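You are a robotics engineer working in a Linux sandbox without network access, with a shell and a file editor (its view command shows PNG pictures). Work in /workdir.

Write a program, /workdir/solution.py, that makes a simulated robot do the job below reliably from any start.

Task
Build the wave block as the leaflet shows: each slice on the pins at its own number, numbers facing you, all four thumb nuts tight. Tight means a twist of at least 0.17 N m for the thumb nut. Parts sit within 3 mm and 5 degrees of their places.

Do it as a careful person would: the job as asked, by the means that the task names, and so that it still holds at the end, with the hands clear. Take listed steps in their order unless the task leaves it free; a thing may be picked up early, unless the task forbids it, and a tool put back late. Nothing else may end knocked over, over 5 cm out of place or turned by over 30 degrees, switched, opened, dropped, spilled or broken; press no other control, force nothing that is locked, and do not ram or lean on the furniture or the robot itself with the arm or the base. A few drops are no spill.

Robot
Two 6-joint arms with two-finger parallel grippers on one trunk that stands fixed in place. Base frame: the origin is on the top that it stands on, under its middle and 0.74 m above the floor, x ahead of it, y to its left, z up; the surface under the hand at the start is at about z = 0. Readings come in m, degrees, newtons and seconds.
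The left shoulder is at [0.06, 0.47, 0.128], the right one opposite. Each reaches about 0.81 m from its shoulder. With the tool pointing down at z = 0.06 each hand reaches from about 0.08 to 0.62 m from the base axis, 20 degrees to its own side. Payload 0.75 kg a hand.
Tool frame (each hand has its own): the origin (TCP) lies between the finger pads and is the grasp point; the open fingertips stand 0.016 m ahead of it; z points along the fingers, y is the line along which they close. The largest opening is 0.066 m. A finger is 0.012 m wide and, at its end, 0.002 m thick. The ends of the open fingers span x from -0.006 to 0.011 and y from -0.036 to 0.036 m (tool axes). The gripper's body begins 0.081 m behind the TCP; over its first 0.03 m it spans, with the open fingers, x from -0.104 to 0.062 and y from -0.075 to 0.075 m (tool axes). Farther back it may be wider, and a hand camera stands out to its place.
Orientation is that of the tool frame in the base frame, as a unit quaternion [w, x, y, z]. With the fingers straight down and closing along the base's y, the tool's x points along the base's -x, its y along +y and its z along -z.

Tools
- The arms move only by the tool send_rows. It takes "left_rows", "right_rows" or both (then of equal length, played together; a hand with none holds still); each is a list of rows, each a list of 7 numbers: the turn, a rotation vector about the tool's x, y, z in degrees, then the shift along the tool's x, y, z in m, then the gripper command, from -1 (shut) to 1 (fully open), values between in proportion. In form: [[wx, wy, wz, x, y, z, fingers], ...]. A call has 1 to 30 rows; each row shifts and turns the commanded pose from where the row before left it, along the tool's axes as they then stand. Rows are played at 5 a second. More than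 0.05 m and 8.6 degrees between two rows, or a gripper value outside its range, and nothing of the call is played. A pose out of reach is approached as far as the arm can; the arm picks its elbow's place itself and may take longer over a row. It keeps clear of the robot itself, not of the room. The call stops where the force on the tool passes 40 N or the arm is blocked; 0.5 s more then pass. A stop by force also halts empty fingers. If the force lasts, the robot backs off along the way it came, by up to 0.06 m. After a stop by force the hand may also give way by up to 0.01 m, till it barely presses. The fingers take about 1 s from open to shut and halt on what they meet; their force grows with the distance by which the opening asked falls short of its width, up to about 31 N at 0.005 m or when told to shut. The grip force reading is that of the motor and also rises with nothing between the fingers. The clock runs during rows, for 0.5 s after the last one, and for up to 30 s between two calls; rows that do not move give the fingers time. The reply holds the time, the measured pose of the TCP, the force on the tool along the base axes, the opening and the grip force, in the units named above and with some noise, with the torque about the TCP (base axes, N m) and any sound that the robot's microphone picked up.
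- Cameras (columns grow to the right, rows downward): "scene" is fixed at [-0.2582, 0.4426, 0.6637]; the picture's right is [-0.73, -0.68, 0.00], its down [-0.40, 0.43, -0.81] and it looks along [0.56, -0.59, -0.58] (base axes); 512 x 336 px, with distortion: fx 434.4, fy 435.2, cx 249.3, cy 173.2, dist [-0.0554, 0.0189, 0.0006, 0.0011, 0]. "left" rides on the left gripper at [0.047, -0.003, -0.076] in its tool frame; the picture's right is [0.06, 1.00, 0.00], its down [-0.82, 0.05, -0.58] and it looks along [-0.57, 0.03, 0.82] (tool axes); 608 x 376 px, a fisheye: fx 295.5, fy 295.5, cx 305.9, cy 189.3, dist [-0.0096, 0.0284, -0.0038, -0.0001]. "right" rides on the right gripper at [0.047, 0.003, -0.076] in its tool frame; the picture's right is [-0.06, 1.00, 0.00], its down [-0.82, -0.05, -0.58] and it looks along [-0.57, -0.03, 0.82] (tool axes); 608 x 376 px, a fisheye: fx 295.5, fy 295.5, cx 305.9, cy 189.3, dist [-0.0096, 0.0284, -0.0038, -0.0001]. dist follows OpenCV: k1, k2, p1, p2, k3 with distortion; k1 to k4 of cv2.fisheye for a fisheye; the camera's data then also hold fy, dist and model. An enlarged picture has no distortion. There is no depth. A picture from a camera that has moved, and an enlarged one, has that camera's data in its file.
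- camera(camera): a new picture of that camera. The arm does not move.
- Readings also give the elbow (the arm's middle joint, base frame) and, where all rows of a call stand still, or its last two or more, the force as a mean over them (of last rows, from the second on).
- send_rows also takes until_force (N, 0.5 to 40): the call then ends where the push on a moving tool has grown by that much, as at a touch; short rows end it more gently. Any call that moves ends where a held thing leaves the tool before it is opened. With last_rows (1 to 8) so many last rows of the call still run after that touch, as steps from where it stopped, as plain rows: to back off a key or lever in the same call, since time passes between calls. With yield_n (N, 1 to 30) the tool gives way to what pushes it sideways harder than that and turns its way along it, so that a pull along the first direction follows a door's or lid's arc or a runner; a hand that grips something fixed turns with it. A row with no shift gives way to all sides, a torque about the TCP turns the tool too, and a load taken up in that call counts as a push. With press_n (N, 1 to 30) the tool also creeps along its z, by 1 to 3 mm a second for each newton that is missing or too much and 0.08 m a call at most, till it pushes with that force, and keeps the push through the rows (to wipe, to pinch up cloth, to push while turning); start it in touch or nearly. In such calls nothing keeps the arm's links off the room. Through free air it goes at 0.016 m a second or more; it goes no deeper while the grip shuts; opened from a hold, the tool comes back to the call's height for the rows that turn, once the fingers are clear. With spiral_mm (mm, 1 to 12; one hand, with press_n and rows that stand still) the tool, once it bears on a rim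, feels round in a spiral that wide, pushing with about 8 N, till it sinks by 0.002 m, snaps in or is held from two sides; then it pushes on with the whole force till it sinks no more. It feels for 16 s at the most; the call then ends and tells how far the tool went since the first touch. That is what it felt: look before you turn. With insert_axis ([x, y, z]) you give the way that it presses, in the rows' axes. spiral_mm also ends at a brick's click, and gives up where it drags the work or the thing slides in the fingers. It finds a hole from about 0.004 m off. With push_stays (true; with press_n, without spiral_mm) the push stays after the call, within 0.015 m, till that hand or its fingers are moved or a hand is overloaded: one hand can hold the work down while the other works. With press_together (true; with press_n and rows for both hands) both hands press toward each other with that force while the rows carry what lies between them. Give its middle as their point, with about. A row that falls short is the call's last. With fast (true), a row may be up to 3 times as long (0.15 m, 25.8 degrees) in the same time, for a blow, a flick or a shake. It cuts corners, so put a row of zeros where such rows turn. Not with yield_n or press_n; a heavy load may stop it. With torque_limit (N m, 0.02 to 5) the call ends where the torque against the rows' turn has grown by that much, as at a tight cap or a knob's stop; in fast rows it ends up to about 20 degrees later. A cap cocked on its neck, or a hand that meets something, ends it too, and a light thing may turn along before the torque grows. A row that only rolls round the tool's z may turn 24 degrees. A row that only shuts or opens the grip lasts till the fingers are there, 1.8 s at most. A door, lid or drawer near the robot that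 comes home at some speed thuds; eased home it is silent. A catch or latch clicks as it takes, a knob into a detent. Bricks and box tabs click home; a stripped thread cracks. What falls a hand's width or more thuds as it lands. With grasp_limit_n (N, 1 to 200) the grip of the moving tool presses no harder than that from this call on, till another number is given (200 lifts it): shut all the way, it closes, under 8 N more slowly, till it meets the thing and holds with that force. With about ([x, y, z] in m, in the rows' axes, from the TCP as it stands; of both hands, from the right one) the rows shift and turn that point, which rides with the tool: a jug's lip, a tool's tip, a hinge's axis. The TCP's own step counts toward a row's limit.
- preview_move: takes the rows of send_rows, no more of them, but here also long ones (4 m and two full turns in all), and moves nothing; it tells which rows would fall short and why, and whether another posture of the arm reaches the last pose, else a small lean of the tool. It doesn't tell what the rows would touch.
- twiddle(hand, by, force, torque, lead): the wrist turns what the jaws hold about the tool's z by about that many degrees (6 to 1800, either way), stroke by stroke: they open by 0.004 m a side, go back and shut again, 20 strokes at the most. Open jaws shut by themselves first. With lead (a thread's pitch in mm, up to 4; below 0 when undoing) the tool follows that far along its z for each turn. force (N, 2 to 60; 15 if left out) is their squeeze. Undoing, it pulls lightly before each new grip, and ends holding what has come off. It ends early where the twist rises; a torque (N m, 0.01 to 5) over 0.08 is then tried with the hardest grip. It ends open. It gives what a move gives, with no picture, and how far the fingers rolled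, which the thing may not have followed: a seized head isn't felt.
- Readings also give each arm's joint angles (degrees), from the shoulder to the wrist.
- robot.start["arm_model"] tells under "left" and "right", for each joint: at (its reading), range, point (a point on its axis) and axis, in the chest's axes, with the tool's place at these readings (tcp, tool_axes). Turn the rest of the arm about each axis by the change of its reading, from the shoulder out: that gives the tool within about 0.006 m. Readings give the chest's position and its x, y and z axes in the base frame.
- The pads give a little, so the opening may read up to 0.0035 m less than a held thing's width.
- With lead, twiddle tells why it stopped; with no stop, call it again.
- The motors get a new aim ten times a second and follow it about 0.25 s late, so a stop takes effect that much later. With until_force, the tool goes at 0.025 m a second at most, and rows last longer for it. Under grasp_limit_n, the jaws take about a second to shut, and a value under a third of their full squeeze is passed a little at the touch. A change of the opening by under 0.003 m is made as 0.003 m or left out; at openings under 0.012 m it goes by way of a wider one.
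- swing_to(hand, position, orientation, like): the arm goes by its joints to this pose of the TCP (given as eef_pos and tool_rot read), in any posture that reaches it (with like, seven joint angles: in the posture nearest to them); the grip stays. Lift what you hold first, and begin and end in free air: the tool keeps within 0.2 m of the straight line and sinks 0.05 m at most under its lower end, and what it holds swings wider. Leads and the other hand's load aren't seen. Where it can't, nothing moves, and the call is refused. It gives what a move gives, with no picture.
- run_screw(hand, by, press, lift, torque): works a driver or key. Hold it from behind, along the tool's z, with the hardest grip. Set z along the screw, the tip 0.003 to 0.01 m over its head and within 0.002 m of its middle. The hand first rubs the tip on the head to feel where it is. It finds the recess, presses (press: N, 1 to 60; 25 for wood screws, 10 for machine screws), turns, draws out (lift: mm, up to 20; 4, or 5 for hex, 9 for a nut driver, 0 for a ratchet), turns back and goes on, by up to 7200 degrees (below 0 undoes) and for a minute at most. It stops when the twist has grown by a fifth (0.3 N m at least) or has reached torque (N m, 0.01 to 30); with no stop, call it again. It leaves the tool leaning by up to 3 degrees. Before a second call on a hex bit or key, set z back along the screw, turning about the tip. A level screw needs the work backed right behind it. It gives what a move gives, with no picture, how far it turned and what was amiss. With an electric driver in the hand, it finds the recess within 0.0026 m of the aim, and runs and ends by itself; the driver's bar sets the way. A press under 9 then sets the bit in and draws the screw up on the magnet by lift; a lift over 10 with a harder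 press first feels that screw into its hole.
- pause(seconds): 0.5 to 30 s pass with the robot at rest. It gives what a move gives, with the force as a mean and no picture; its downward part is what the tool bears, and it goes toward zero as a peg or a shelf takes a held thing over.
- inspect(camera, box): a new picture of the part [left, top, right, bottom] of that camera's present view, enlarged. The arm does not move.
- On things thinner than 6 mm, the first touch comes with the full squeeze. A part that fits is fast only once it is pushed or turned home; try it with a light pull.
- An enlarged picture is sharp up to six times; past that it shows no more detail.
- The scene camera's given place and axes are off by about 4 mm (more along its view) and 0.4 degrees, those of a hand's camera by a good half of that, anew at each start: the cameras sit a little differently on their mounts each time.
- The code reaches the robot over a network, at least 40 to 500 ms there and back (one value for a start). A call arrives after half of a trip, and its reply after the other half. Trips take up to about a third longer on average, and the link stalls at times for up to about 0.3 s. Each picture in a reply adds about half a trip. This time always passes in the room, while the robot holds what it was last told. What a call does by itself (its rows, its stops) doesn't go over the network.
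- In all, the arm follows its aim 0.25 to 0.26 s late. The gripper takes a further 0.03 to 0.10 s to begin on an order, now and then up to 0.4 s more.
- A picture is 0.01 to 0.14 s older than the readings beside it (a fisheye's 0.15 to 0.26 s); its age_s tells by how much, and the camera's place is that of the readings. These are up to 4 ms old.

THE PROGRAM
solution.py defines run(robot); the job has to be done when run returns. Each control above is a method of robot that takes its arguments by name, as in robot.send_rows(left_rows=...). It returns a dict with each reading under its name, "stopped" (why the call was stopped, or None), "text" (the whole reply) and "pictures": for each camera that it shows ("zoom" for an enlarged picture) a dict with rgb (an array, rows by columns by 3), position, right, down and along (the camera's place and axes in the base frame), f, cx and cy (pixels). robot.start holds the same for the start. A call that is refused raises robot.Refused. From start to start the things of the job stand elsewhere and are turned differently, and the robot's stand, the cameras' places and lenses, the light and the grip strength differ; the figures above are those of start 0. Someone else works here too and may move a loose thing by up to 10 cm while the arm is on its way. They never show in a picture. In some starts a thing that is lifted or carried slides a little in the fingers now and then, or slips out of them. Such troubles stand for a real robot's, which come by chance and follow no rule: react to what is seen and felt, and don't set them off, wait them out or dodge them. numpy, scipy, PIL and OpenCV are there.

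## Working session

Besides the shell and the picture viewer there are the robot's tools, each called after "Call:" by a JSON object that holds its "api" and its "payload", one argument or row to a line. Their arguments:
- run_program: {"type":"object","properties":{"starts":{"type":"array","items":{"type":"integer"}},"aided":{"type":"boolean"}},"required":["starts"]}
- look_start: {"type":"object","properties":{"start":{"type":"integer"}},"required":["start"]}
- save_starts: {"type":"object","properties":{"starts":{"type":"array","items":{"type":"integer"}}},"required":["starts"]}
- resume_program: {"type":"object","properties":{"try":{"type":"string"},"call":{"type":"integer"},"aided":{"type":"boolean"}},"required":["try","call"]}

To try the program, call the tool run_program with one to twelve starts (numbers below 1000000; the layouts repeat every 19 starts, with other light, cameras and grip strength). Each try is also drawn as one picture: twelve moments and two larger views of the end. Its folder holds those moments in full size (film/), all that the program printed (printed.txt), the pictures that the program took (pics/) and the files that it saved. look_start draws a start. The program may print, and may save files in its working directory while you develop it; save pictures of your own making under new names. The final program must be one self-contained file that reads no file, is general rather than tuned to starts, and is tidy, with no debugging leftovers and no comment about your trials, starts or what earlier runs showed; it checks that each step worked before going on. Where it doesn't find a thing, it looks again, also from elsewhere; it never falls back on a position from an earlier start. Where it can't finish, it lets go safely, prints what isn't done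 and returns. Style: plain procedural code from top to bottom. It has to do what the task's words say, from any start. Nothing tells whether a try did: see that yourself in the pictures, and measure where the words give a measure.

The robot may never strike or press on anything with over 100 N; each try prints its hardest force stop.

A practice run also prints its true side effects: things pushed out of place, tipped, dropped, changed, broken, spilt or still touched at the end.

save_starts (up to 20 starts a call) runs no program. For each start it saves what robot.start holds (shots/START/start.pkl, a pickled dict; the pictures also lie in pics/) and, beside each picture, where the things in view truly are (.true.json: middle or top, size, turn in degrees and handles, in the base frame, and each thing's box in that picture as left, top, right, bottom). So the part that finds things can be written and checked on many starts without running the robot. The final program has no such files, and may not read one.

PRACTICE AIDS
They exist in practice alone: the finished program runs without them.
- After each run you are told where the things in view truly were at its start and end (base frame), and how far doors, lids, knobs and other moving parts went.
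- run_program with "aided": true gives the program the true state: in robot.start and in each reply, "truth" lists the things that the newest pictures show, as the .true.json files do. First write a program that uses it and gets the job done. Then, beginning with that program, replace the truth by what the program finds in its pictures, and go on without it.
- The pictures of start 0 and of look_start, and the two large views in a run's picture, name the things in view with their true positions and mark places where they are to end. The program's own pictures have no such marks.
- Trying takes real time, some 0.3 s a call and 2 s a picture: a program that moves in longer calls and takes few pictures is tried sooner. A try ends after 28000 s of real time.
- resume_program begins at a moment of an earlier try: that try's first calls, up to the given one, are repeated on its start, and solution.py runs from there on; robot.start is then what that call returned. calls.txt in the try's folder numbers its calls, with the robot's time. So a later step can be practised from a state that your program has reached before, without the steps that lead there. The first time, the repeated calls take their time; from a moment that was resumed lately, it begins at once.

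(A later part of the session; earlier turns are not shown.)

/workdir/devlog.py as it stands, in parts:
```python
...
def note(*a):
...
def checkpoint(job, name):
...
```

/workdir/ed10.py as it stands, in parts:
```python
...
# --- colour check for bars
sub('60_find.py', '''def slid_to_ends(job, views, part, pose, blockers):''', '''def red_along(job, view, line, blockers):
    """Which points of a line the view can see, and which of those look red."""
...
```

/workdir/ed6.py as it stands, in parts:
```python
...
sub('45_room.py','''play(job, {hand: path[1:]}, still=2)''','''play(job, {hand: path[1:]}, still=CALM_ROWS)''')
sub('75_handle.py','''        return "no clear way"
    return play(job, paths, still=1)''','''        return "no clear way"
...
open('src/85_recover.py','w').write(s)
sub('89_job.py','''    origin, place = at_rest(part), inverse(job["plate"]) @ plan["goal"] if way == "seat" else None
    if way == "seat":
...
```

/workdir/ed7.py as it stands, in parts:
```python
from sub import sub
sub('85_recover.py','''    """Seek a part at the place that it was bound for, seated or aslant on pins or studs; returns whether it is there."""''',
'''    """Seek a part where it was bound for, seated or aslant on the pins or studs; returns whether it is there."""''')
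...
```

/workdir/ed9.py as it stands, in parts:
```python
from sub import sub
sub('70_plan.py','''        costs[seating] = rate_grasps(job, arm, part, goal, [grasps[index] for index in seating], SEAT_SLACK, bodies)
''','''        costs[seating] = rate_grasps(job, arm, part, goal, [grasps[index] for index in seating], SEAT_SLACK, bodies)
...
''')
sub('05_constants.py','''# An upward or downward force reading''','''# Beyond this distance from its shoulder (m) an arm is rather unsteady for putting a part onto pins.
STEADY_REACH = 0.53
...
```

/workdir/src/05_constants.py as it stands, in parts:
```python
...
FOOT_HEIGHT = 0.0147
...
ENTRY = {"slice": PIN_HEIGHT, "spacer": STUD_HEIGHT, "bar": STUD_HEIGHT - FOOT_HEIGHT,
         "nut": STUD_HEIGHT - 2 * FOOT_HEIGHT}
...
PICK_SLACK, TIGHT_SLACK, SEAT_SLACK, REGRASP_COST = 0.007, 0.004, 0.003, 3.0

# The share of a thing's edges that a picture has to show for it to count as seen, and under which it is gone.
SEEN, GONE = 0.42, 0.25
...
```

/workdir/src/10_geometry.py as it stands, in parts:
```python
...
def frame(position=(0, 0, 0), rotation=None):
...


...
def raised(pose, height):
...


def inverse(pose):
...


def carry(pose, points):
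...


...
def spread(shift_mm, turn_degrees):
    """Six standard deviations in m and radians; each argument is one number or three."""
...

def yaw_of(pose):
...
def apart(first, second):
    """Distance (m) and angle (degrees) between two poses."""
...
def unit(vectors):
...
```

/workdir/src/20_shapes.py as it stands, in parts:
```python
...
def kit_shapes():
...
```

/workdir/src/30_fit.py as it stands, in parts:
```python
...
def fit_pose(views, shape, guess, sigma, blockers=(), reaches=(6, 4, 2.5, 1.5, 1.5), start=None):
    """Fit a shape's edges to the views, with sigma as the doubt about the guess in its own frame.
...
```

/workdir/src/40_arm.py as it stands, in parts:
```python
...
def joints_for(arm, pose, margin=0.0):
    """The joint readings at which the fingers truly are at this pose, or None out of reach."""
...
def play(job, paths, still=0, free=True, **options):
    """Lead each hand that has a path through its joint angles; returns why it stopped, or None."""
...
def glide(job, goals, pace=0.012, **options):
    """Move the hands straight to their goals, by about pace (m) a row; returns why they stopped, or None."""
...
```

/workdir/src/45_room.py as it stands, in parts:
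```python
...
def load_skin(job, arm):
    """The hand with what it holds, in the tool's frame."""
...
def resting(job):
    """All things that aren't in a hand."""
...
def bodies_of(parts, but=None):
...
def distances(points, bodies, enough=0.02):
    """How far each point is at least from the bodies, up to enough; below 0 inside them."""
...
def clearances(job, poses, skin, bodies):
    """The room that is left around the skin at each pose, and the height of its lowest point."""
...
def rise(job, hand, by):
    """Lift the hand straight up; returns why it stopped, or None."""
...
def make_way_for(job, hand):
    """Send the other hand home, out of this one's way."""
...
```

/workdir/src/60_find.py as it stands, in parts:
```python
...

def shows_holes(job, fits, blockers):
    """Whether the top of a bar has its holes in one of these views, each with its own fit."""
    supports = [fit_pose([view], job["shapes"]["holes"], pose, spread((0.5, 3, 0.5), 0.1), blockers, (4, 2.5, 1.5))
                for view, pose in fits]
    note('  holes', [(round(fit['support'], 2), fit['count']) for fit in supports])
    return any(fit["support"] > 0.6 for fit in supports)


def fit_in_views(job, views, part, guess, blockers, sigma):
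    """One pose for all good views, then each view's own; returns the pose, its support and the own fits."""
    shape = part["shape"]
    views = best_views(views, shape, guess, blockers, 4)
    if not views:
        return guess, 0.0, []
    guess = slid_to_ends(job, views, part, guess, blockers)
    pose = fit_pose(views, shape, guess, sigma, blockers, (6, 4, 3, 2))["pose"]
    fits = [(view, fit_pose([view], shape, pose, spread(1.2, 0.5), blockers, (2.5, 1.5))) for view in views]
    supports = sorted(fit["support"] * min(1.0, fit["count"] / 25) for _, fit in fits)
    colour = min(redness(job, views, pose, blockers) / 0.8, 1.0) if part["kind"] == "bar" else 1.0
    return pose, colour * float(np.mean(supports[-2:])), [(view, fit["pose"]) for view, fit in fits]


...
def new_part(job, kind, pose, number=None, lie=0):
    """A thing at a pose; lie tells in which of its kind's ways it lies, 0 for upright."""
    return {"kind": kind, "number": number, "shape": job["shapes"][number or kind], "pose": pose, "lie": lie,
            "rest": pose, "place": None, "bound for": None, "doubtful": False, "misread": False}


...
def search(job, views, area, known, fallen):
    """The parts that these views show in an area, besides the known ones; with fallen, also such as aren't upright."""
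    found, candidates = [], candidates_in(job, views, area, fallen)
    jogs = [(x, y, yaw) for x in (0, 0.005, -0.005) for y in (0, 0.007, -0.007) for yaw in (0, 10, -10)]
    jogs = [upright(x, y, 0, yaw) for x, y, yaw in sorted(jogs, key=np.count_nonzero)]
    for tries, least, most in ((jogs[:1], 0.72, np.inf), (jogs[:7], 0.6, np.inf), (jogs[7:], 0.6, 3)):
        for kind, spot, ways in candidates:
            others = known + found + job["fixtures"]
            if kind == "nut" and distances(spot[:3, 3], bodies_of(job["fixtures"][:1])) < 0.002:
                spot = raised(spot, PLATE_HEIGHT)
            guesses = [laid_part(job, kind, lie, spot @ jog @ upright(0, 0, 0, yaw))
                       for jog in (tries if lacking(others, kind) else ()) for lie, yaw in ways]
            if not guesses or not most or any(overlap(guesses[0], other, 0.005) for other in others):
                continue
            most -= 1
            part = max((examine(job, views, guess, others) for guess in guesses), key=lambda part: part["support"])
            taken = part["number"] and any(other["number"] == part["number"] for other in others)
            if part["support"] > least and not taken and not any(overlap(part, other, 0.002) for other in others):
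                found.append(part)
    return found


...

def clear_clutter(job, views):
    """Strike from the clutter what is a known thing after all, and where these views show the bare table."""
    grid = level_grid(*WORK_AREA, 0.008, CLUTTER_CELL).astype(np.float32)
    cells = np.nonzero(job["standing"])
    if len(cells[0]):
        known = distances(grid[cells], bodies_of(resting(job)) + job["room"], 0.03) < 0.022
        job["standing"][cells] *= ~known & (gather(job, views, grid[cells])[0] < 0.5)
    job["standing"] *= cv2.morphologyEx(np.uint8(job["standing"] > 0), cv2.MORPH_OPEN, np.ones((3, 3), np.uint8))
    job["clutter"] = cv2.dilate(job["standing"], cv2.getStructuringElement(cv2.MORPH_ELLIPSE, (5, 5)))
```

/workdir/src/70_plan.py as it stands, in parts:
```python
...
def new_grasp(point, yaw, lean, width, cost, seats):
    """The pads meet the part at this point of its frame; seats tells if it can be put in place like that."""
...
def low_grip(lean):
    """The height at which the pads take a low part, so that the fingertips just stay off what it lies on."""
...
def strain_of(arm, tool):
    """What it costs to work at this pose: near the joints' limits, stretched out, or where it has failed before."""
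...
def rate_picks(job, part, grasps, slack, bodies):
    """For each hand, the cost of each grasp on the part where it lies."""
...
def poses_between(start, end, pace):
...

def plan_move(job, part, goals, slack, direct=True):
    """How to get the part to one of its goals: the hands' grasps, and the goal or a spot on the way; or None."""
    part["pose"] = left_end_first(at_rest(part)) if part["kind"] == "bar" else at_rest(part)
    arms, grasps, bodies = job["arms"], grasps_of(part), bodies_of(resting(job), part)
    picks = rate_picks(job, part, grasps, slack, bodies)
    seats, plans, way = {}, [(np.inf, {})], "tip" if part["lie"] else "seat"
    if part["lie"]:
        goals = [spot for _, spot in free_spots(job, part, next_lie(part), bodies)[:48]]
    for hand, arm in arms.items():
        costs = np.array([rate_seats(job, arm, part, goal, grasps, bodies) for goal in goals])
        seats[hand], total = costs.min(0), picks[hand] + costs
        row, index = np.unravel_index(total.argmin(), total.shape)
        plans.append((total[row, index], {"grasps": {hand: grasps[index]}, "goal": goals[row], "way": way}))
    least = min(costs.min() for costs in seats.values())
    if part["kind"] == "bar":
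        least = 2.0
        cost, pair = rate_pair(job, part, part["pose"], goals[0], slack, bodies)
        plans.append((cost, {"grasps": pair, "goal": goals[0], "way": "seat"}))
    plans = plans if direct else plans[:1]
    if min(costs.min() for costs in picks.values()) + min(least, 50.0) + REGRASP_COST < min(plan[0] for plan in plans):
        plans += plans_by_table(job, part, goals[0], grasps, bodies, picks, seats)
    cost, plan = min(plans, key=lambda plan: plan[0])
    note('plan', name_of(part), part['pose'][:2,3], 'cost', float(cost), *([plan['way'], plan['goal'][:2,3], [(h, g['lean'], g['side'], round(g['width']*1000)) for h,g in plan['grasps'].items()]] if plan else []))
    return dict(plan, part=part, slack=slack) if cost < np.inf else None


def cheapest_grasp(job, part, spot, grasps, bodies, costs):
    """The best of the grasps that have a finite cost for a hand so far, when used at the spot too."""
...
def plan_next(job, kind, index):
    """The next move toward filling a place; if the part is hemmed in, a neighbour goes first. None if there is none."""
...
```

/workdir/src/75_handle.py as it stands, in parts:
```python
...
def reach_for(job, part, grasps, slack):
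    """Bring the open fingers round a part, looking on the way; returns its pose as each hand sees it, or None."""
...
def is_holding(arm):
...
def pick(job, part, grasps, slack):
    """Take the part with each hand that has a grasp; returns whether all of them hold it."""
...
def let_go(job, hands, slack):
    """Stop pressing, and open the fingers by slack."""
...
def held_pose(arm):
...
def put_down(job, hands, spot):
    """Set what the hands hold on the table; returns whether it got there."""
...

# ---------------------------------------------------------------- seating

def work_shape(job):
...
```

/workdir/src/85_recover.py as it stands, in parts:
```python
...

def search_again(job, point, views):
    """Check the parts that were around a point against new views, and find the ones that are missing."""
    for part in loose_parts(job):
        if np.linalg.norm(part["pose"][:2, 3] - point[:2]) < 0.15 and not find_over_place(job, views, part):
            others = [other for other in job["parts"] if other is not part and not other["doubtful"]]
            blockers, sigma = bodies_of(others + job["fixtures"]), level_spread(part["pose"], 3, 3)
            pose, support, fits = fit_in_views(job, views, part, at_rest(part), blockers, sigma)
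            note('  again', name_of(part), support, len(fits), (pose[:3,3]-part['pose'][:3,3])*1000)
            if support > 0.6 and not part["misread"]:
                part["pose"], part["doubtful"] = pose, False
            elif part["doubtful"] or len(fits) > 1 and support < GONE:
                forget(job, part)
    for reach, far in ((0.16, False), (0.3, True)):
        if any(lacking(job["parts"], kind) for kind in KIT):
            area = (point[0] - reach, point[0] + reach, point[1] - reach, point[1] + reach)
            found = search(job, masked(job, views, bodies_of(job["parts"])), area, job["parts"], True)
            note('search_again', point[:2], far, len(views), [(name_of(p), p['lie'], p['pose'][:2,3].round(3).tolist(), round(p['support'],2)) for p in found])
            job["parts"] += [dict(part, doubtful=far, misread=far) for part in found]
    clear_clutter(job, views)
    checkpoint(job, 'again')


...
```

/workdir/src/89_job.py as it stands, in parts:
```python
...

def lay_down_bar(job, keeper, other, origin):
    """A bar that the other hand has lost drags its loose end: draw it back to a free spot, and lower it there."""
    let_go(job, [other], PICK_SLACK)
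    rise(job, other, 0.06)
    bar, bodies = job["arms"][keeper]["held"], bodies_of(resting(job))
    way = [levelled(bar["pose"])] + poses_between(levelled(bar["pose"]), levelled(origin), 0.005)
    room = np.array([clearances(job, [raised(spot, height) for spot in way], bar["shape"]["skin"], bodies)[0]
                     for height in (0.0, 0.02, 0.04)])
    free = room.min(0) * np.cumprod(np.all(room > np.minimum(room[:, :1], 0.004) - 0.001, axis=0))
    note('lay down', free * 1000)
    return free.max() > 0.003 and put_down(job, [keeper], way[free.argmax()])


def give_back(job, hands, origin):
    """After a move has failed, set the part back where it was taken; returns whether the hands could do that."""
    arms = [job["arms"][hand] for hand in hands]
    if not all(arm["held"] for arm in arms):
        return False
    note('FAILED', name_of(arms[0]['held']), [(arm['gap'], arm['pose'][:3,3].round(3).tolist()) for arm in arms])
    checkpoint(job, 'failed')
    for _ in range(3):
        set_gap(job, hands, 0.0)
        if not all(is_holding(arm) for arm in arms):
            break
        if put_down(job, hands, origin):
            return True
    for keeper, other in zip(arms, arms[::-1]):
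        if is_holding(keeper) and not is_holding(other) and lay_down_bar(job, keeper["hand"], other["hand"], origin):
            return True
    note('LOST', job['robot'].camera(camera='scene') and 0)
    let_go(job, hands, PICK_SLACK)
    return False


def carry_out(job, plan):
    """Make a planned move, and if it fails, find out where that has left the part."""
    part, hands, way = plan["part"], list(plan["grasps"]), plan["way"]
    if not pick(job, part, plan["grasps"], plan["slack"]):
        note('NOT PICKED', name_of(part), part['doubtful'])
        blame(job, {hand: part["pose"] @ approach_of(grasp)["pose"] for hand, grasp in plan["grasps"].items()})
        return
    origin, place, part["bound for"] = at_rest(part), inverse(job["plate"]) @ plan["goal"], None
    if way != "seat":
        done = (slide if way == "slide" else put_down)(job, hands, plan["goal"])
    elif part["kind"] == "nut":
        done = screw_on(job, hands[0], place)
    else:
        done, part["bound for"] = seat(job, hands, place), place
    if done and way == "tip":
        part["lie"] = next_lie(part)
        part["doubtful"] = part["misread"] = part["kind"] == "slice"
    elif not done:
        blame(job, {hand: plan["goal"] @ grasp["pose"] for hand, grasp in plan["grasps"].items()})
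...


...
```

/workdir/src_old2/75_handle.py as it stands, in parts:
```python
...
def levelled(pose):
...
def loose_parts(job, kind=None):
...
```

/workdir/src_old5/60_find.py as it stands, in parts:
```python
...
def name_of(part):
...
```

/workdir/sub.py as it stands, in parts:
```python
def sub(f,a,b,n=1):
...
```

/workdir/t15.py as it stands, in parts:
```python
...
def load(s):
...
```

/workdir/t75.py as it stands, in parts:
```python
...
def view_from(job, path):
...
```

```bash
cd /workdir && cat > ed11.py <<'EOF'
from sub import sub
sub('60_find.py', '''def shows_holes(job, fits, blockers):
    """Whether the top of a bar has its holes in one of these views, each with its own fit."""
    supports = [fit_pose([view], job["shapes"]["holes"], pose, spread((0.5, 3, 0.5), 0.1), blockers, (4, 2.5, 1.5))
                for view, pose in fits]
    note('  holes', [(round(fit['support'], 2), fit['count']) for fit in supports])
    return any(fit["support"] > 0.6 for fit in supports)


''', '')
sub('60_find.py', "blockers) / 0.8, 1.0)", "blockers) / 0.9, 1.0)")
sub('60_find.py', '''"place": None, "bound for": None, "doubtful": False, "misread": False}''', '''"place": None, "bound for": None, "doubtful": False, "misread": False, "on side": False}''')
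sub('60_find.py', '''            if kind == "nut" and distances(spot[:3, 3], bodies_of(job["fixtures"][:1])) < 0.002:''', '''            if kind in ("bar", "nut") and distances(spot[:3, 3], bodies_of(job["fixtures"][:1])) < 0.002:''')
sub('85_recover.py', '''def search_again(job, point, views):''', '''def check_holes(job, views, bar):
    """A bar is nearly square, and only its holes tell whether it has rolled onto its side."""
    blockers, sigma = bodies_of(resting(job), bar), spread((0.5, 3, 0.5), 0.1)
    fits = [fit_pose([view], job["shapes"]["holes"], pose, sigma, blockers, (4, 2.5, 1.5))
            for view, pose in fit_in_views(job, views, bar, bar["pose"], blockers, spread(2, 1))[2]]
    supports = [fit["support"] for fit in fits if fit["count"] >= 12]
    note('  holes', bar['pose'][:3,3], [(round(fit['support'], 2), fit['count']) for fit in fits])
    if len(supports) >= 2:
        bar["on side"] = max(supports) < 0.55


def search_again(job, point, views):''')
sub('85_recover.py', '''    clear_clutter(job, views)
    checkpoint(job, 'again')''', '''    for bar in loose_parts(job, "bar"):
        if np.linalg.norm(bar["pose"][:2, 3] - point[:2]) < 0.05:
            check_holes(job, views, bar)
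    clear_clutter(job, views)
    checkpoint(job, 'again')''')
sub('70_plan.py', '''def plan_move(job, part, goals, slack, direct=True):''', '''def plan_roll(job, bar, bodies):
    """The cost and the plan of rolling a bar off its side with the shut fingertips, toward where the table is free."""
    touches = [new_grasp((0, 0, FOOT_HEIGHT + low_grip(lean) + 0.001), yaw, lean, 0.0, abs(lean) / 25, False)
               for yaw in (90, 270) for lean in (0, -12, 12)]
    picks, plans = rate_picks(job, bar, touches, 0.0, bodies), [(np.inf, {})]
    for goal in (bar["pose"] @ frame((side * ROLL_STROKE, 0, 0)) for side in (-1, 1)):
        room = clearances(job, poses_between(bar["pose"], goal, 0.01), bar["shape"]["skin"], bodies)[0].min()
        if room > 0 and bar["pose"][2, 3] < 0.005:
            cost, chosen = cheapest_grasp(job, bar, goal, touches, bodies, picks)
            plans.append((cost + 50 * (0.02 - room), {"grasps": chosen, "goal": goal, "way": "roll"}))
    return min(plans, key=lambda plan: plan[0])


def plan_move(job, part, goals, slack, direct=True):''')
sub('70_plan.py', '''        plans.append((cost, {"grasps": pair, "goal": goals[0], "way": "seat"}))
''', '''        plan = cost, {"grasps": pair, "goal": goals[0], "way": "seat"}
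        plans.append(plan_roll(job, part, bodies) if part["on side"] else plan)
''')
sub('05_constants.py', '''# The share of a thing's edges''', '''# To roll a bar over, the fingertips sink this far from just above it, and are then drawn this far across it (m).
ROLL_PRESS, ROLL_STROKE = 0.007, 0.03

# The share of a thing's edges''')
sub('75_handle.py', '''# ---------------------------------------------------------------- seating
''', '''def roll_over(job, bar, touches, goal):
    """Press the shut fingertips on a bar that lies on its side, and draw them toward the goal, so that it rolls."""
    hand, across = next(iter(touches)), frame((goal - bar["pose"])[:3, 3])
    arm = job["arms"][hand]
    make_way_for(job, hand)
    if reach_for(job, bar, touches, 0.0):
        low = raised(arm["pose"], -ROLL_PRESS)
        way = poses_between(arm["pose"], low, 0.003) + poses_between(low, across @ low, 0.003)
        path = [joints_for(arm, pose, -3.0) for pose in way]
        if all(joints is not None for joints in path):
            play(job, {hand: path}, still=1, free=False)
            note('  rolled', (arm['pose'] - across @ low)[:3,3]*1000, arm['force'])
            rise(job, hand, 0.06)
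    bar["doubtful"] = bar["misread"] = True


# ---------------------------------------------------------------- seating
''')
sub('89_job.py', '''    if not pick(job, part, plan["grasps"], plan["slack"]):''', '''    if way == "roll":
        roll_over(job, part, plan["grasps"], plan["goal"])
        return
    if not pick(job, part, plan["grasps"], plan["slack"]):''')
s=open('src/89_job.py').read()
a=s.index('def lay_down_bar'); b=s.index('def give_back')
s=s[:a]+'''def spot_for_dragging(job, arm):
    """The roomiest spot to which the held bar can be dragged away from the pins without running into anything."""
    start, skin, bodies = levelled(arm["held"]["pose"]), load_skin(job, arm), bodies_of(resting(job))
    outward = job["plate"][:3, 1] * np.sign(carry(inverse(job["plate"]), start[:3, 3])[1])
    shifts, spots = np.arange(0, 0.16, 0.005), []
    for along in (0.0, -0.04, 0.04):
        way = [frame(shift * outward) @ start @ frame((0, along, 0)) for shift in shifts]
        tools = [spot @ inverse(arm["hold"]) for spot in way]
        room = clearances(job, tools, skin, bodies)[0]
        blocked = np.cumsum(np.diff(np.int8(room > 0), prepend=0) < 0)
        strains = np.array([strain_of(arm, tool) for tool in tools])
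        spots += zip(0.02 * blocked - room + 0.02 * (shifts + abs(along)) + 0.001 * strains, way)
    note('lay down', [round(float(cost) * 1000) for cost, _ in spots])
    return min(spots, key=lambda spot: spot[0])[1]


def lay_down_bar(job, keeper, other):
    """A bar that the other hand has lost drags its loose end: draw that clear of its stud and of the work, and lower it.

    Returns whether it lies on the table; a bar that is already on a stud is left there.
    """
    arm, bar = job["arms"][keeper], job["arms"][keeper]["held"]
    if apart(held_pose(arm), job["plate"] @ bar["bound for"])[0] < ENTRY["bar"]:
        return False
    let_go(job, [other], PICK_SLACK)
    rise(job, other, 0.06)
    pull = frame(0.03 * unit((arm["pose"] - held_pose(arm))[:3, 3] * [1, 1, 0]))
    glide(job, {keeper: pull @ arm["pose"]}, still=1)
    return is_holding(arm) and put_down(job, [keeper], spot_for_dragging(job, arm))


'''+s[b:]
s=s.replace('lay_down_bar(job, keeper["hand"], other["hand"], origin)','lay_down_bar(job, keeper["hand"], other["hand"])')
open('src/89_job.py','w').write(s)
EOF
python3 ed11.py && cat > t77.py <<'EOF'
exec(open('t75.py').read().split("if __name__")[0])
for d,ns in (('042',(482,484,486,489)),('044',(487,489,491,493)),('045',(542,544,546,548))):
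    job=pickle.load(open('runs/044_start249/job_lost_3.pkl','rb')); job['views']=[]; job['shapes']=kit_shapes()
    for p in job['parts']: p['on side']=False
    for a in job['arms'].values(): part=a['held']; a['held']=None
    part['pose']=raised(part['pose'],0.03-part['pose'][2,3]); part['doubtful']=part['misread']=True
    views=[view_from(job,'runs/%s_start249/pics/%d_right.png'%(d,n)) for n in ns]
    t=time.time(); search_again(job, part['pose'][:2,3], views); print(time.time()-t)
    print([(name_of(p), p['pose'][:3,3].round(4).tolist(), yaw_of(p['pose']), p['doubtful'], p['on side']) for p in loose_parts(job,'bar')])
    t=time.time(); plan=plan_next(job,'bar',0); print(time.time()-t)
EOF
python3 t77.py
```

```text
[0]   below a bar 0.13 [ -42.42 -215.92    3.92    1.7    -5.41   -8.91]
[0]   again a bar 0.00 0 [  0.   0. -30.]
[0] search_again [ 0.24 -0.15] False 4 [('a bar', 0, [0.219, -0.15], 0.83)]
[0]   holes [ 0.22 -0.15  0.01] [(0.0, 28), (0.0, 14), (0.0, 14), (0.0, 0)]
[0] checkpoint again
23.818460941314697
[('a bar', [0.4168, -0.1333, -0.0005], 4.501982451373358, False, False), ('a bar', [0.2188, -0.1499, 0.0127], -0.5387984169891152, False, True)]
[0] plan a bar [ 0.22 -0.15] cost inf
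[0] plan a bar [ 0.42 -0.13] cost 5.71 seat [ 0.25 -0.14] [('left', -12, 0, 14), ('right', 0, 0, 14)]
3.141170024871826
[0]   below a bar 0.13 [-15.77   2.48  26.47   0.84 -11.96   0.29]
[0]   again a bar 0.00 0 [  0.   0. -30.]
[0] search_again [ 0.24 -0.15] False 4 [('a bar', 0, [0.19, -0.148], 0.8)]
[0] checkpoint again
23.963931798934937
[('a bar', [0.4168, -0.1333, -0.0005], 4.501982451373358, False, False), ('a bar', [0.1905, -0.1484, -0.0001], 0.52552596874137, False, False)]
[0] plan a bar [ 0.19 -0.15] cost 19.17 table [ 0.12 -0.12] [('right', 0, 12, 14)]
2.5993781089782715
[0]   below a bar 0.00 [0. 0. 0. 0. 0. 0.]
[0]   again a bar 0.00 0 [  0.   0. -30.]
[0] search_again [ 0.24 -0.15] False 4 [('a bar', 0, [0.161, -0.149], 0.76)]
[0] checkpoint again
22.13441562652588
[('a bar', [0.4168, -0.1333, -0.0005], 4.501982451373358, False, False), ('a bar', [0.161, -0.1489, -0.0005], 175.45237348838893, False, False)]
[0] plan a bar [ 0.16 -0.15] cost 5.45 seat [ 0.25 -0.14] [('left', 0, 0, 14), ('right', 0, 0, 14)]
2.7630867958068848
```

```bash
cd /workdir; ls; wc -l src/*.py; diff -r src src_old10 | head -400
```

```text
an1.py
an2.py
an3.py
base0.py
build.py
cal1.pkl
cal1.py
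cal2.py
cal3.pkl
cal3.py
cal4.py
cal5.py
dev.py
dev0.py
devlog.py
digits.pkl
e1.py
e2.py
e3.py
e4.py
e5.py
ed1.py
ed10.py
ed11.py
ed2.py
ed3.py
ed4.py
ed5.py
ed6.py
ed7.py
ed8.py
ed9.py
ev.sh
final_042.py
geo1.py
geo2.pkl
geo2.py
geo3.py
geo4.py
geo5.py
geo6.py
geo7.py
mc
mc.py
mc2.py
mc_bar.txt
mc_nut.txt
mc_old
mc_slice.txt
mc_spacer.txt
mode.txt
mont.py
o1.txt
o2.txt
pics
probeB.pkl
resume_from.txt
runs
shots
solution.py
src
src_old1
src_old10
src_old2
src_old3
src_old4
src_old5
src_old6
src_old7
src_old8
src_old9
st1.py
start0
sub.py
t1.py
t10.py
t11.py
t12.py
t13.py
t14.py
t15.py
t16.py
t17.py
t18.py
t19.py
t2.py
t20.py
t21.py
t22.py
t23.py
t24.py
t25.py
t26.py
t27.py
t28.py
t29.py
t3.py
t30.py
t31.py
t32.py
t33.py
t34.py
t35.py
t36.py
t37.py
t38.py
t39.py
t4.py
t40.py
t41.py
t42.py
t43.py
t44.py
t45.py
t46.py
t47.py
t48.py
t49.py
t5.py
t50.py
t51.py
t52.py
t53.py
t54.py
t55.py
t56.py
t57.py
t58.py
t59.py
t6.py
t60.py
t61.pkl
t61.py
t62.py
t63.py
t64.py
t65.py
t66.py
t67.py
t68.py
t69.py
t7.py
t70.py
t71.py
t72.py
t73.py
t74.py
t75.py
t76.py
t77.py
t8.py
t9.py
unused.py
v
v.png
x1.py
x10.py
x11.py
x12.py
x13.py
x14.py
x15.py
x16.py
x17.py
x18.py
x19.py
x2.py
x3.py
x4.py
x5.py
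x6.py
x7.py
x8.py
x9.py
     8 src/00_head.py
   121 src/05_constants.py
   115 src/10_geometry.py
   225 src/20_shapes.py
   101 src/30_fit.py
   203 src/40_arm.py
   251 src/45_room.py
   142 src/50_camera.py
   313 src/60_find.py
   357 src/70_plan.py
   318 src/75_handle.py
   138 src/80_nuts.py
   119 src/85_recover.py
   204 src/89_job.py
  2615 total
diff -r src/05_constants.py src_old10/05_constants.py
105,107d104
< # To roll a bar over, the fingertips sink this far from just above it, and are then drawn this far across it (m).
< ROLL_PRESS, ROLL_STROKE = 0.007, 0.03
< 
diff -r src/20_shapes.py src_old10/20_shapes.py
78,84d77
< def holes_shape(hole_y):
<     shape = empty_shape()
<     for end in (-1, 1):
<         add_ring(shape, 0, end * hole_y, FOOT_HEIGHT, STUD_HOLE_RADIUS)
<     return shape
< 
< 
87c80
<     shape = holes_shape(hole_y)
---
>     shape = empty_shape()
88a82,83
>     for end in (-1, 1):
>         add_ring(shape, 0, end * hole_y, FOOT_HEIGHT, STUD_HOLE_RADIUS)
142c137
<     return {**shapes, "holes": holes_shape(STUD_X), "plate": plate_shape(), "leaflet": leaflet_shape()}
---
>     return {**shapes, "plate": plate_shape(), "leaflet": leaflet_shape()}
diff -r src/60_find.py src_old10/60_find.py
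91,97d90
< def red_along(job, view, line, blockers):
<     """Which points of a line the view can see, and which of those look red."""
<     pixels = pixels_of(view, line)
<     seen = (sample(view["clear"], pixels, True) > 0) & ~hidden(line, view["pose"][:3, 3], blockers)
<     return seen, seen & (sample(colour_maps(job, view)[..., 1], pixels) > 127)
< 
< 
105,106c98,101
<         sights = np.abs((line - view["pose"][:3, 3]) @ pose[:3, :3])
<         seen, red = red_along(job, view, line, blockers)
---
>         eye, pixels = view["pose"][:3, 3], pixels_of(view, line)
>         sights = np.abs((line - eye) @ pose[:3, :3])
>         seen = (sample(view["clear"], pixels, True) > 0) & ~hidden(line, eye, blockers)
>         red = sample(colour_maps(job, view)[..., 1], pixels) > 127
109c104
<         reds += red.sum()
---
>         reds += np.sum(seen & red)
113,119d107
< def redness(job, views, pose, blockers):
<     """The share of a bar at this pose that looks red; the block has long straight edges of its own."""
<     line = carry(pose, np.linspace(-STUD_X, STUD_X, 40)[:, None] * [0, 1, 0] + [0, 0, FOOT_HEIGHT / 2])
<     seen, red = np.sum([red_along(job, view, line, blockers) for view in views], axis=(0, 2))
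<     return red / max(seen, 1)
< 
< 
130,131c118
<     colour = min(redness(job, views, pose, blockers) / 0.9, 1.0) if part["kind"] == "bar" else 1.0
<     return pose, colour * float(np.mean(supports[-2:])), [(view, fit["pose"]) for view, fit in fits]
---
>     return pose, float(np.mean(supports[-2:])), [(view, fit["pose"]) for view, fit in fits]
169c156
<             "rest": pose, "place": None, "bound for": None, "doubtful": False, "misread": False, "on side": False}
---
>             "rest": pose, "place": None, "bound for": None, "doubtful": False, "misread": False}
249c236
<             if kind in ("bar", "nut") and distances(spot[:3, 3], bodies_of(job["fixtures"][:1])) < 0.002:
---
>             if kind == "nut" and distances(spot[:3, 3], bodies_of(job["fixtures"][:1])) < 0.002:
diff -r src/70_plan.py src_old10/70_plan.py
211,223d210
< def plan_roll(job, bar, bodies):
<     """The cost and the plan of rolling a bar off its side with the shut fingertips, toward where the table is free."""
<     touches = [new_grasp((0, 0, FOOT_HEIGHT + low_grip(lean) + 0.001), yaw, lean, 0.0, abs(lean) / 25, False)
<                for yaw in (90, 270) for lean in (0, -12, 12)]
<     picks, plans = rate_picks(job, bar, touches, 0.0, bodies), [(np.inf, {})]
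<     for goal in (bar["pose"] @ frame((side * ROLL_STROKE, 0, 0)) for side in (-1, 1)):
<         room = clearances(job, poses_between(bar["pose"], goal, 0.01), bar["shape"]["skin"], bodies)[0].min()
<         if room > 0 and bar["pose"][2, 3] < 0.005:
<             cost, chosen = cheapest_grasp(job, bar, goal, touches, bodies, picks)
<             plans.append((cost + 50 * (0.02 - room), {"grasps": chosen, "goal": goal, "way": "roll"}))
<     return min(plans, key=lambda plan: plan[0])
< 
< 
241,242c228
<         plan = cost, {"grasps": pair, "goal": goals[0], "way": "seat"}
<         plans.append(plan_roll(job, part, bodies) if part["on side"] else plan)
---
>         plans.append((cost, {"grasps": pair, "goal": goals[0], "way": "seat"}))
diff -r src/75_handle.py src_old10/75_handle.py
189,204d188
< def roll_over(job, bar, touches, goal):
<     """Press the shut fingertips on a bar that lies on its side, and draw them toward the goal, so that it rolls."""
<     hand, across = next(iter(touches)), frame((goal - bar["pose"])[:3, 3])
<     arm = job["arms"][hand]
<     make_way_for(job, hand)
<     if reach_for(job, bar, touches, 0.0):
<         low = raised(arm["pose"], -ROLL_PRESS)
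<         way = poses_between(arm["pose"], low, 0.003) + poses_between(low, across @ low, 0.003)
<         path = [joints_for(arm, pose, -3.0) for pose in way]
<         if all(joints is not None for joints in path):
<             play(job, {hand: path}, still=1, free=False)
<             note('  rolled', (arm['pose'] - across @ low)[:3,3]*1000, arm['force'])
<             rise(job, hand, 0.06)
<     bar["doubtful"] = bar["misread"] = True
< 
< 
diff -r src/85_recover.py src_old10/85_recover.py
63,73d62
< def check_holes(job, views, bar):
<     """A bar is nearly square, and only its holes tell whether it has rolled onto its side."""
<     blockers, sigma = bodies_of(resting(job), bar), spread((0.5, 3, 0.5), 0.1)
<     fits = [fit_pose([view], job["shapes"]["holes"], pose, sigma, blockers, (4, 2.5, 1.5))
<             for view, pose in fit_in_views(job, views, bar, bar["pose"], blockers, spread(2, 1))[2]]
<     supports = [fit["support"] for fit in fits if fit["count"] >= 12]
<     note('  holes', bar['pose'][:3,3], [(round(fit['support'], 2), fit['count']) for fit in fits])
<     if len(supports) >= 2:
<         bar["on side"] = max(supports) < 0.55
< 
< 
92,94d80
<     for bar in loose_parts(job, "bar"):
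<         if np.linalg.norm(bar["pose"][:2, 3] - point[:2]) < 0.05:
<             check_holes(job, views, bar)
diff -r src/89_job.py src_old10/89_job.py
54,77c54,55
< def spot_for_dragging(job, arm):
<     """The roomiest spot to which the held bar can be dragged away from the pins without running into anything."""
<     start, skin, bodies = levelled(arm["held"]["pose"]), load_skin(job, arm), bodies_of(resting(job))
<     outward = job["plate"][:3, 1] * np.sign(carry(inverse(job["plate"]), start[:3, 3])[1])
<     shifts, spots = np.arange(0, 0.16, 0.005), []
<     for along in (0.0, -0.04, 0.04):
<         way = [frame(shift * outward) @ start @ frame((0, along, 0)) for shift in shifts]
<         tools = [spot @ inverse(arm["hold"]) for spot in way]
<         room = clearances(job, tools, skin, bodies)[0]
<         blocked = np.cumsum(np.diff(np.int8(room > 0), prepend=0) < 0)
<         strains = np.array([strain_of(arm, tool) for tool in tools])
<         spots += zip(0.02 * blocked - room + 0.02 * (shifts + abs(along)) + 0.001 * strains, way)
<     note('lay down', [round(float(cost) * 1000) for cost, _ in spots])
<     return min(spots, key=lambda spot: spot[0])[1]
< 
< 
< def lay_down_bar(job, keeper, other):
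<     """A bar that the other hand has lost drags its loose end: draw that clear of its stud and of the work, and lower it.
< 
<     Returns whether it lies on the table; a bar that is already on a stud is left there.
<     """
<     arm, bar = job["arms"][keeper], job["arms"][keeper]["held"]
<     if apart(held_pose(arm), job["plate"] @ bar["bound for"])[0] < ENTRY["bar"]:
<         return False
---
> def lay_down_bar(job, keeper, other, origin):
>     """A bar that the other hand has lost drags its loose end: draw it back to a free spot, and lower it there."""
80,82c58,64
<     pull = frame(0.03 * unit((arm["pose"] - held_pose(arm))[:3, 3] * [1, 1, 0]))
<     glide(job, {keeper: pull @ arm["pose"]}, still=1)
<     return is_holding(arm) and put_down(job, [keeper], spot_for_dragging(job, arm))
---
>     bar, bodies = job["arms"][keeper]["held"], bodies_of(resting(job))
>     way = [levelled(bar["pose"])] + poses_between(levelled(bar["pose"]), levelled(origin), 0.005)
>     room = np.array([clearances(job, [raised(spot, height) for spot in way], bar["shape"]["skin"], bodies)[0]
>                      for height in (0.0, 0.02, 0.04)])
>     free = room.min(0) * np.cumprod(np.all(room > np.minimum(room[:, :1], 0.004) - 0.001, axis=0))
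>     note('lay down', free * 1000)
>     return free.max() > 0.003 and put_down(job, [keeper], way[free.argmax()])
99c81
<         if is_holding(keeper) and not is_holding(other) and lay_down_bar(job, keeper["hand"], other["hand"]):
---
>         if is_holding(keeper) and not is_holding(other) and lay_down_bar(job, keeper["hand"], other["hand"], origin):
109,111d90
<     if way == "roll":
<         roll_over(job, part, plan["grasps"], plan["goal"])
<         return
```

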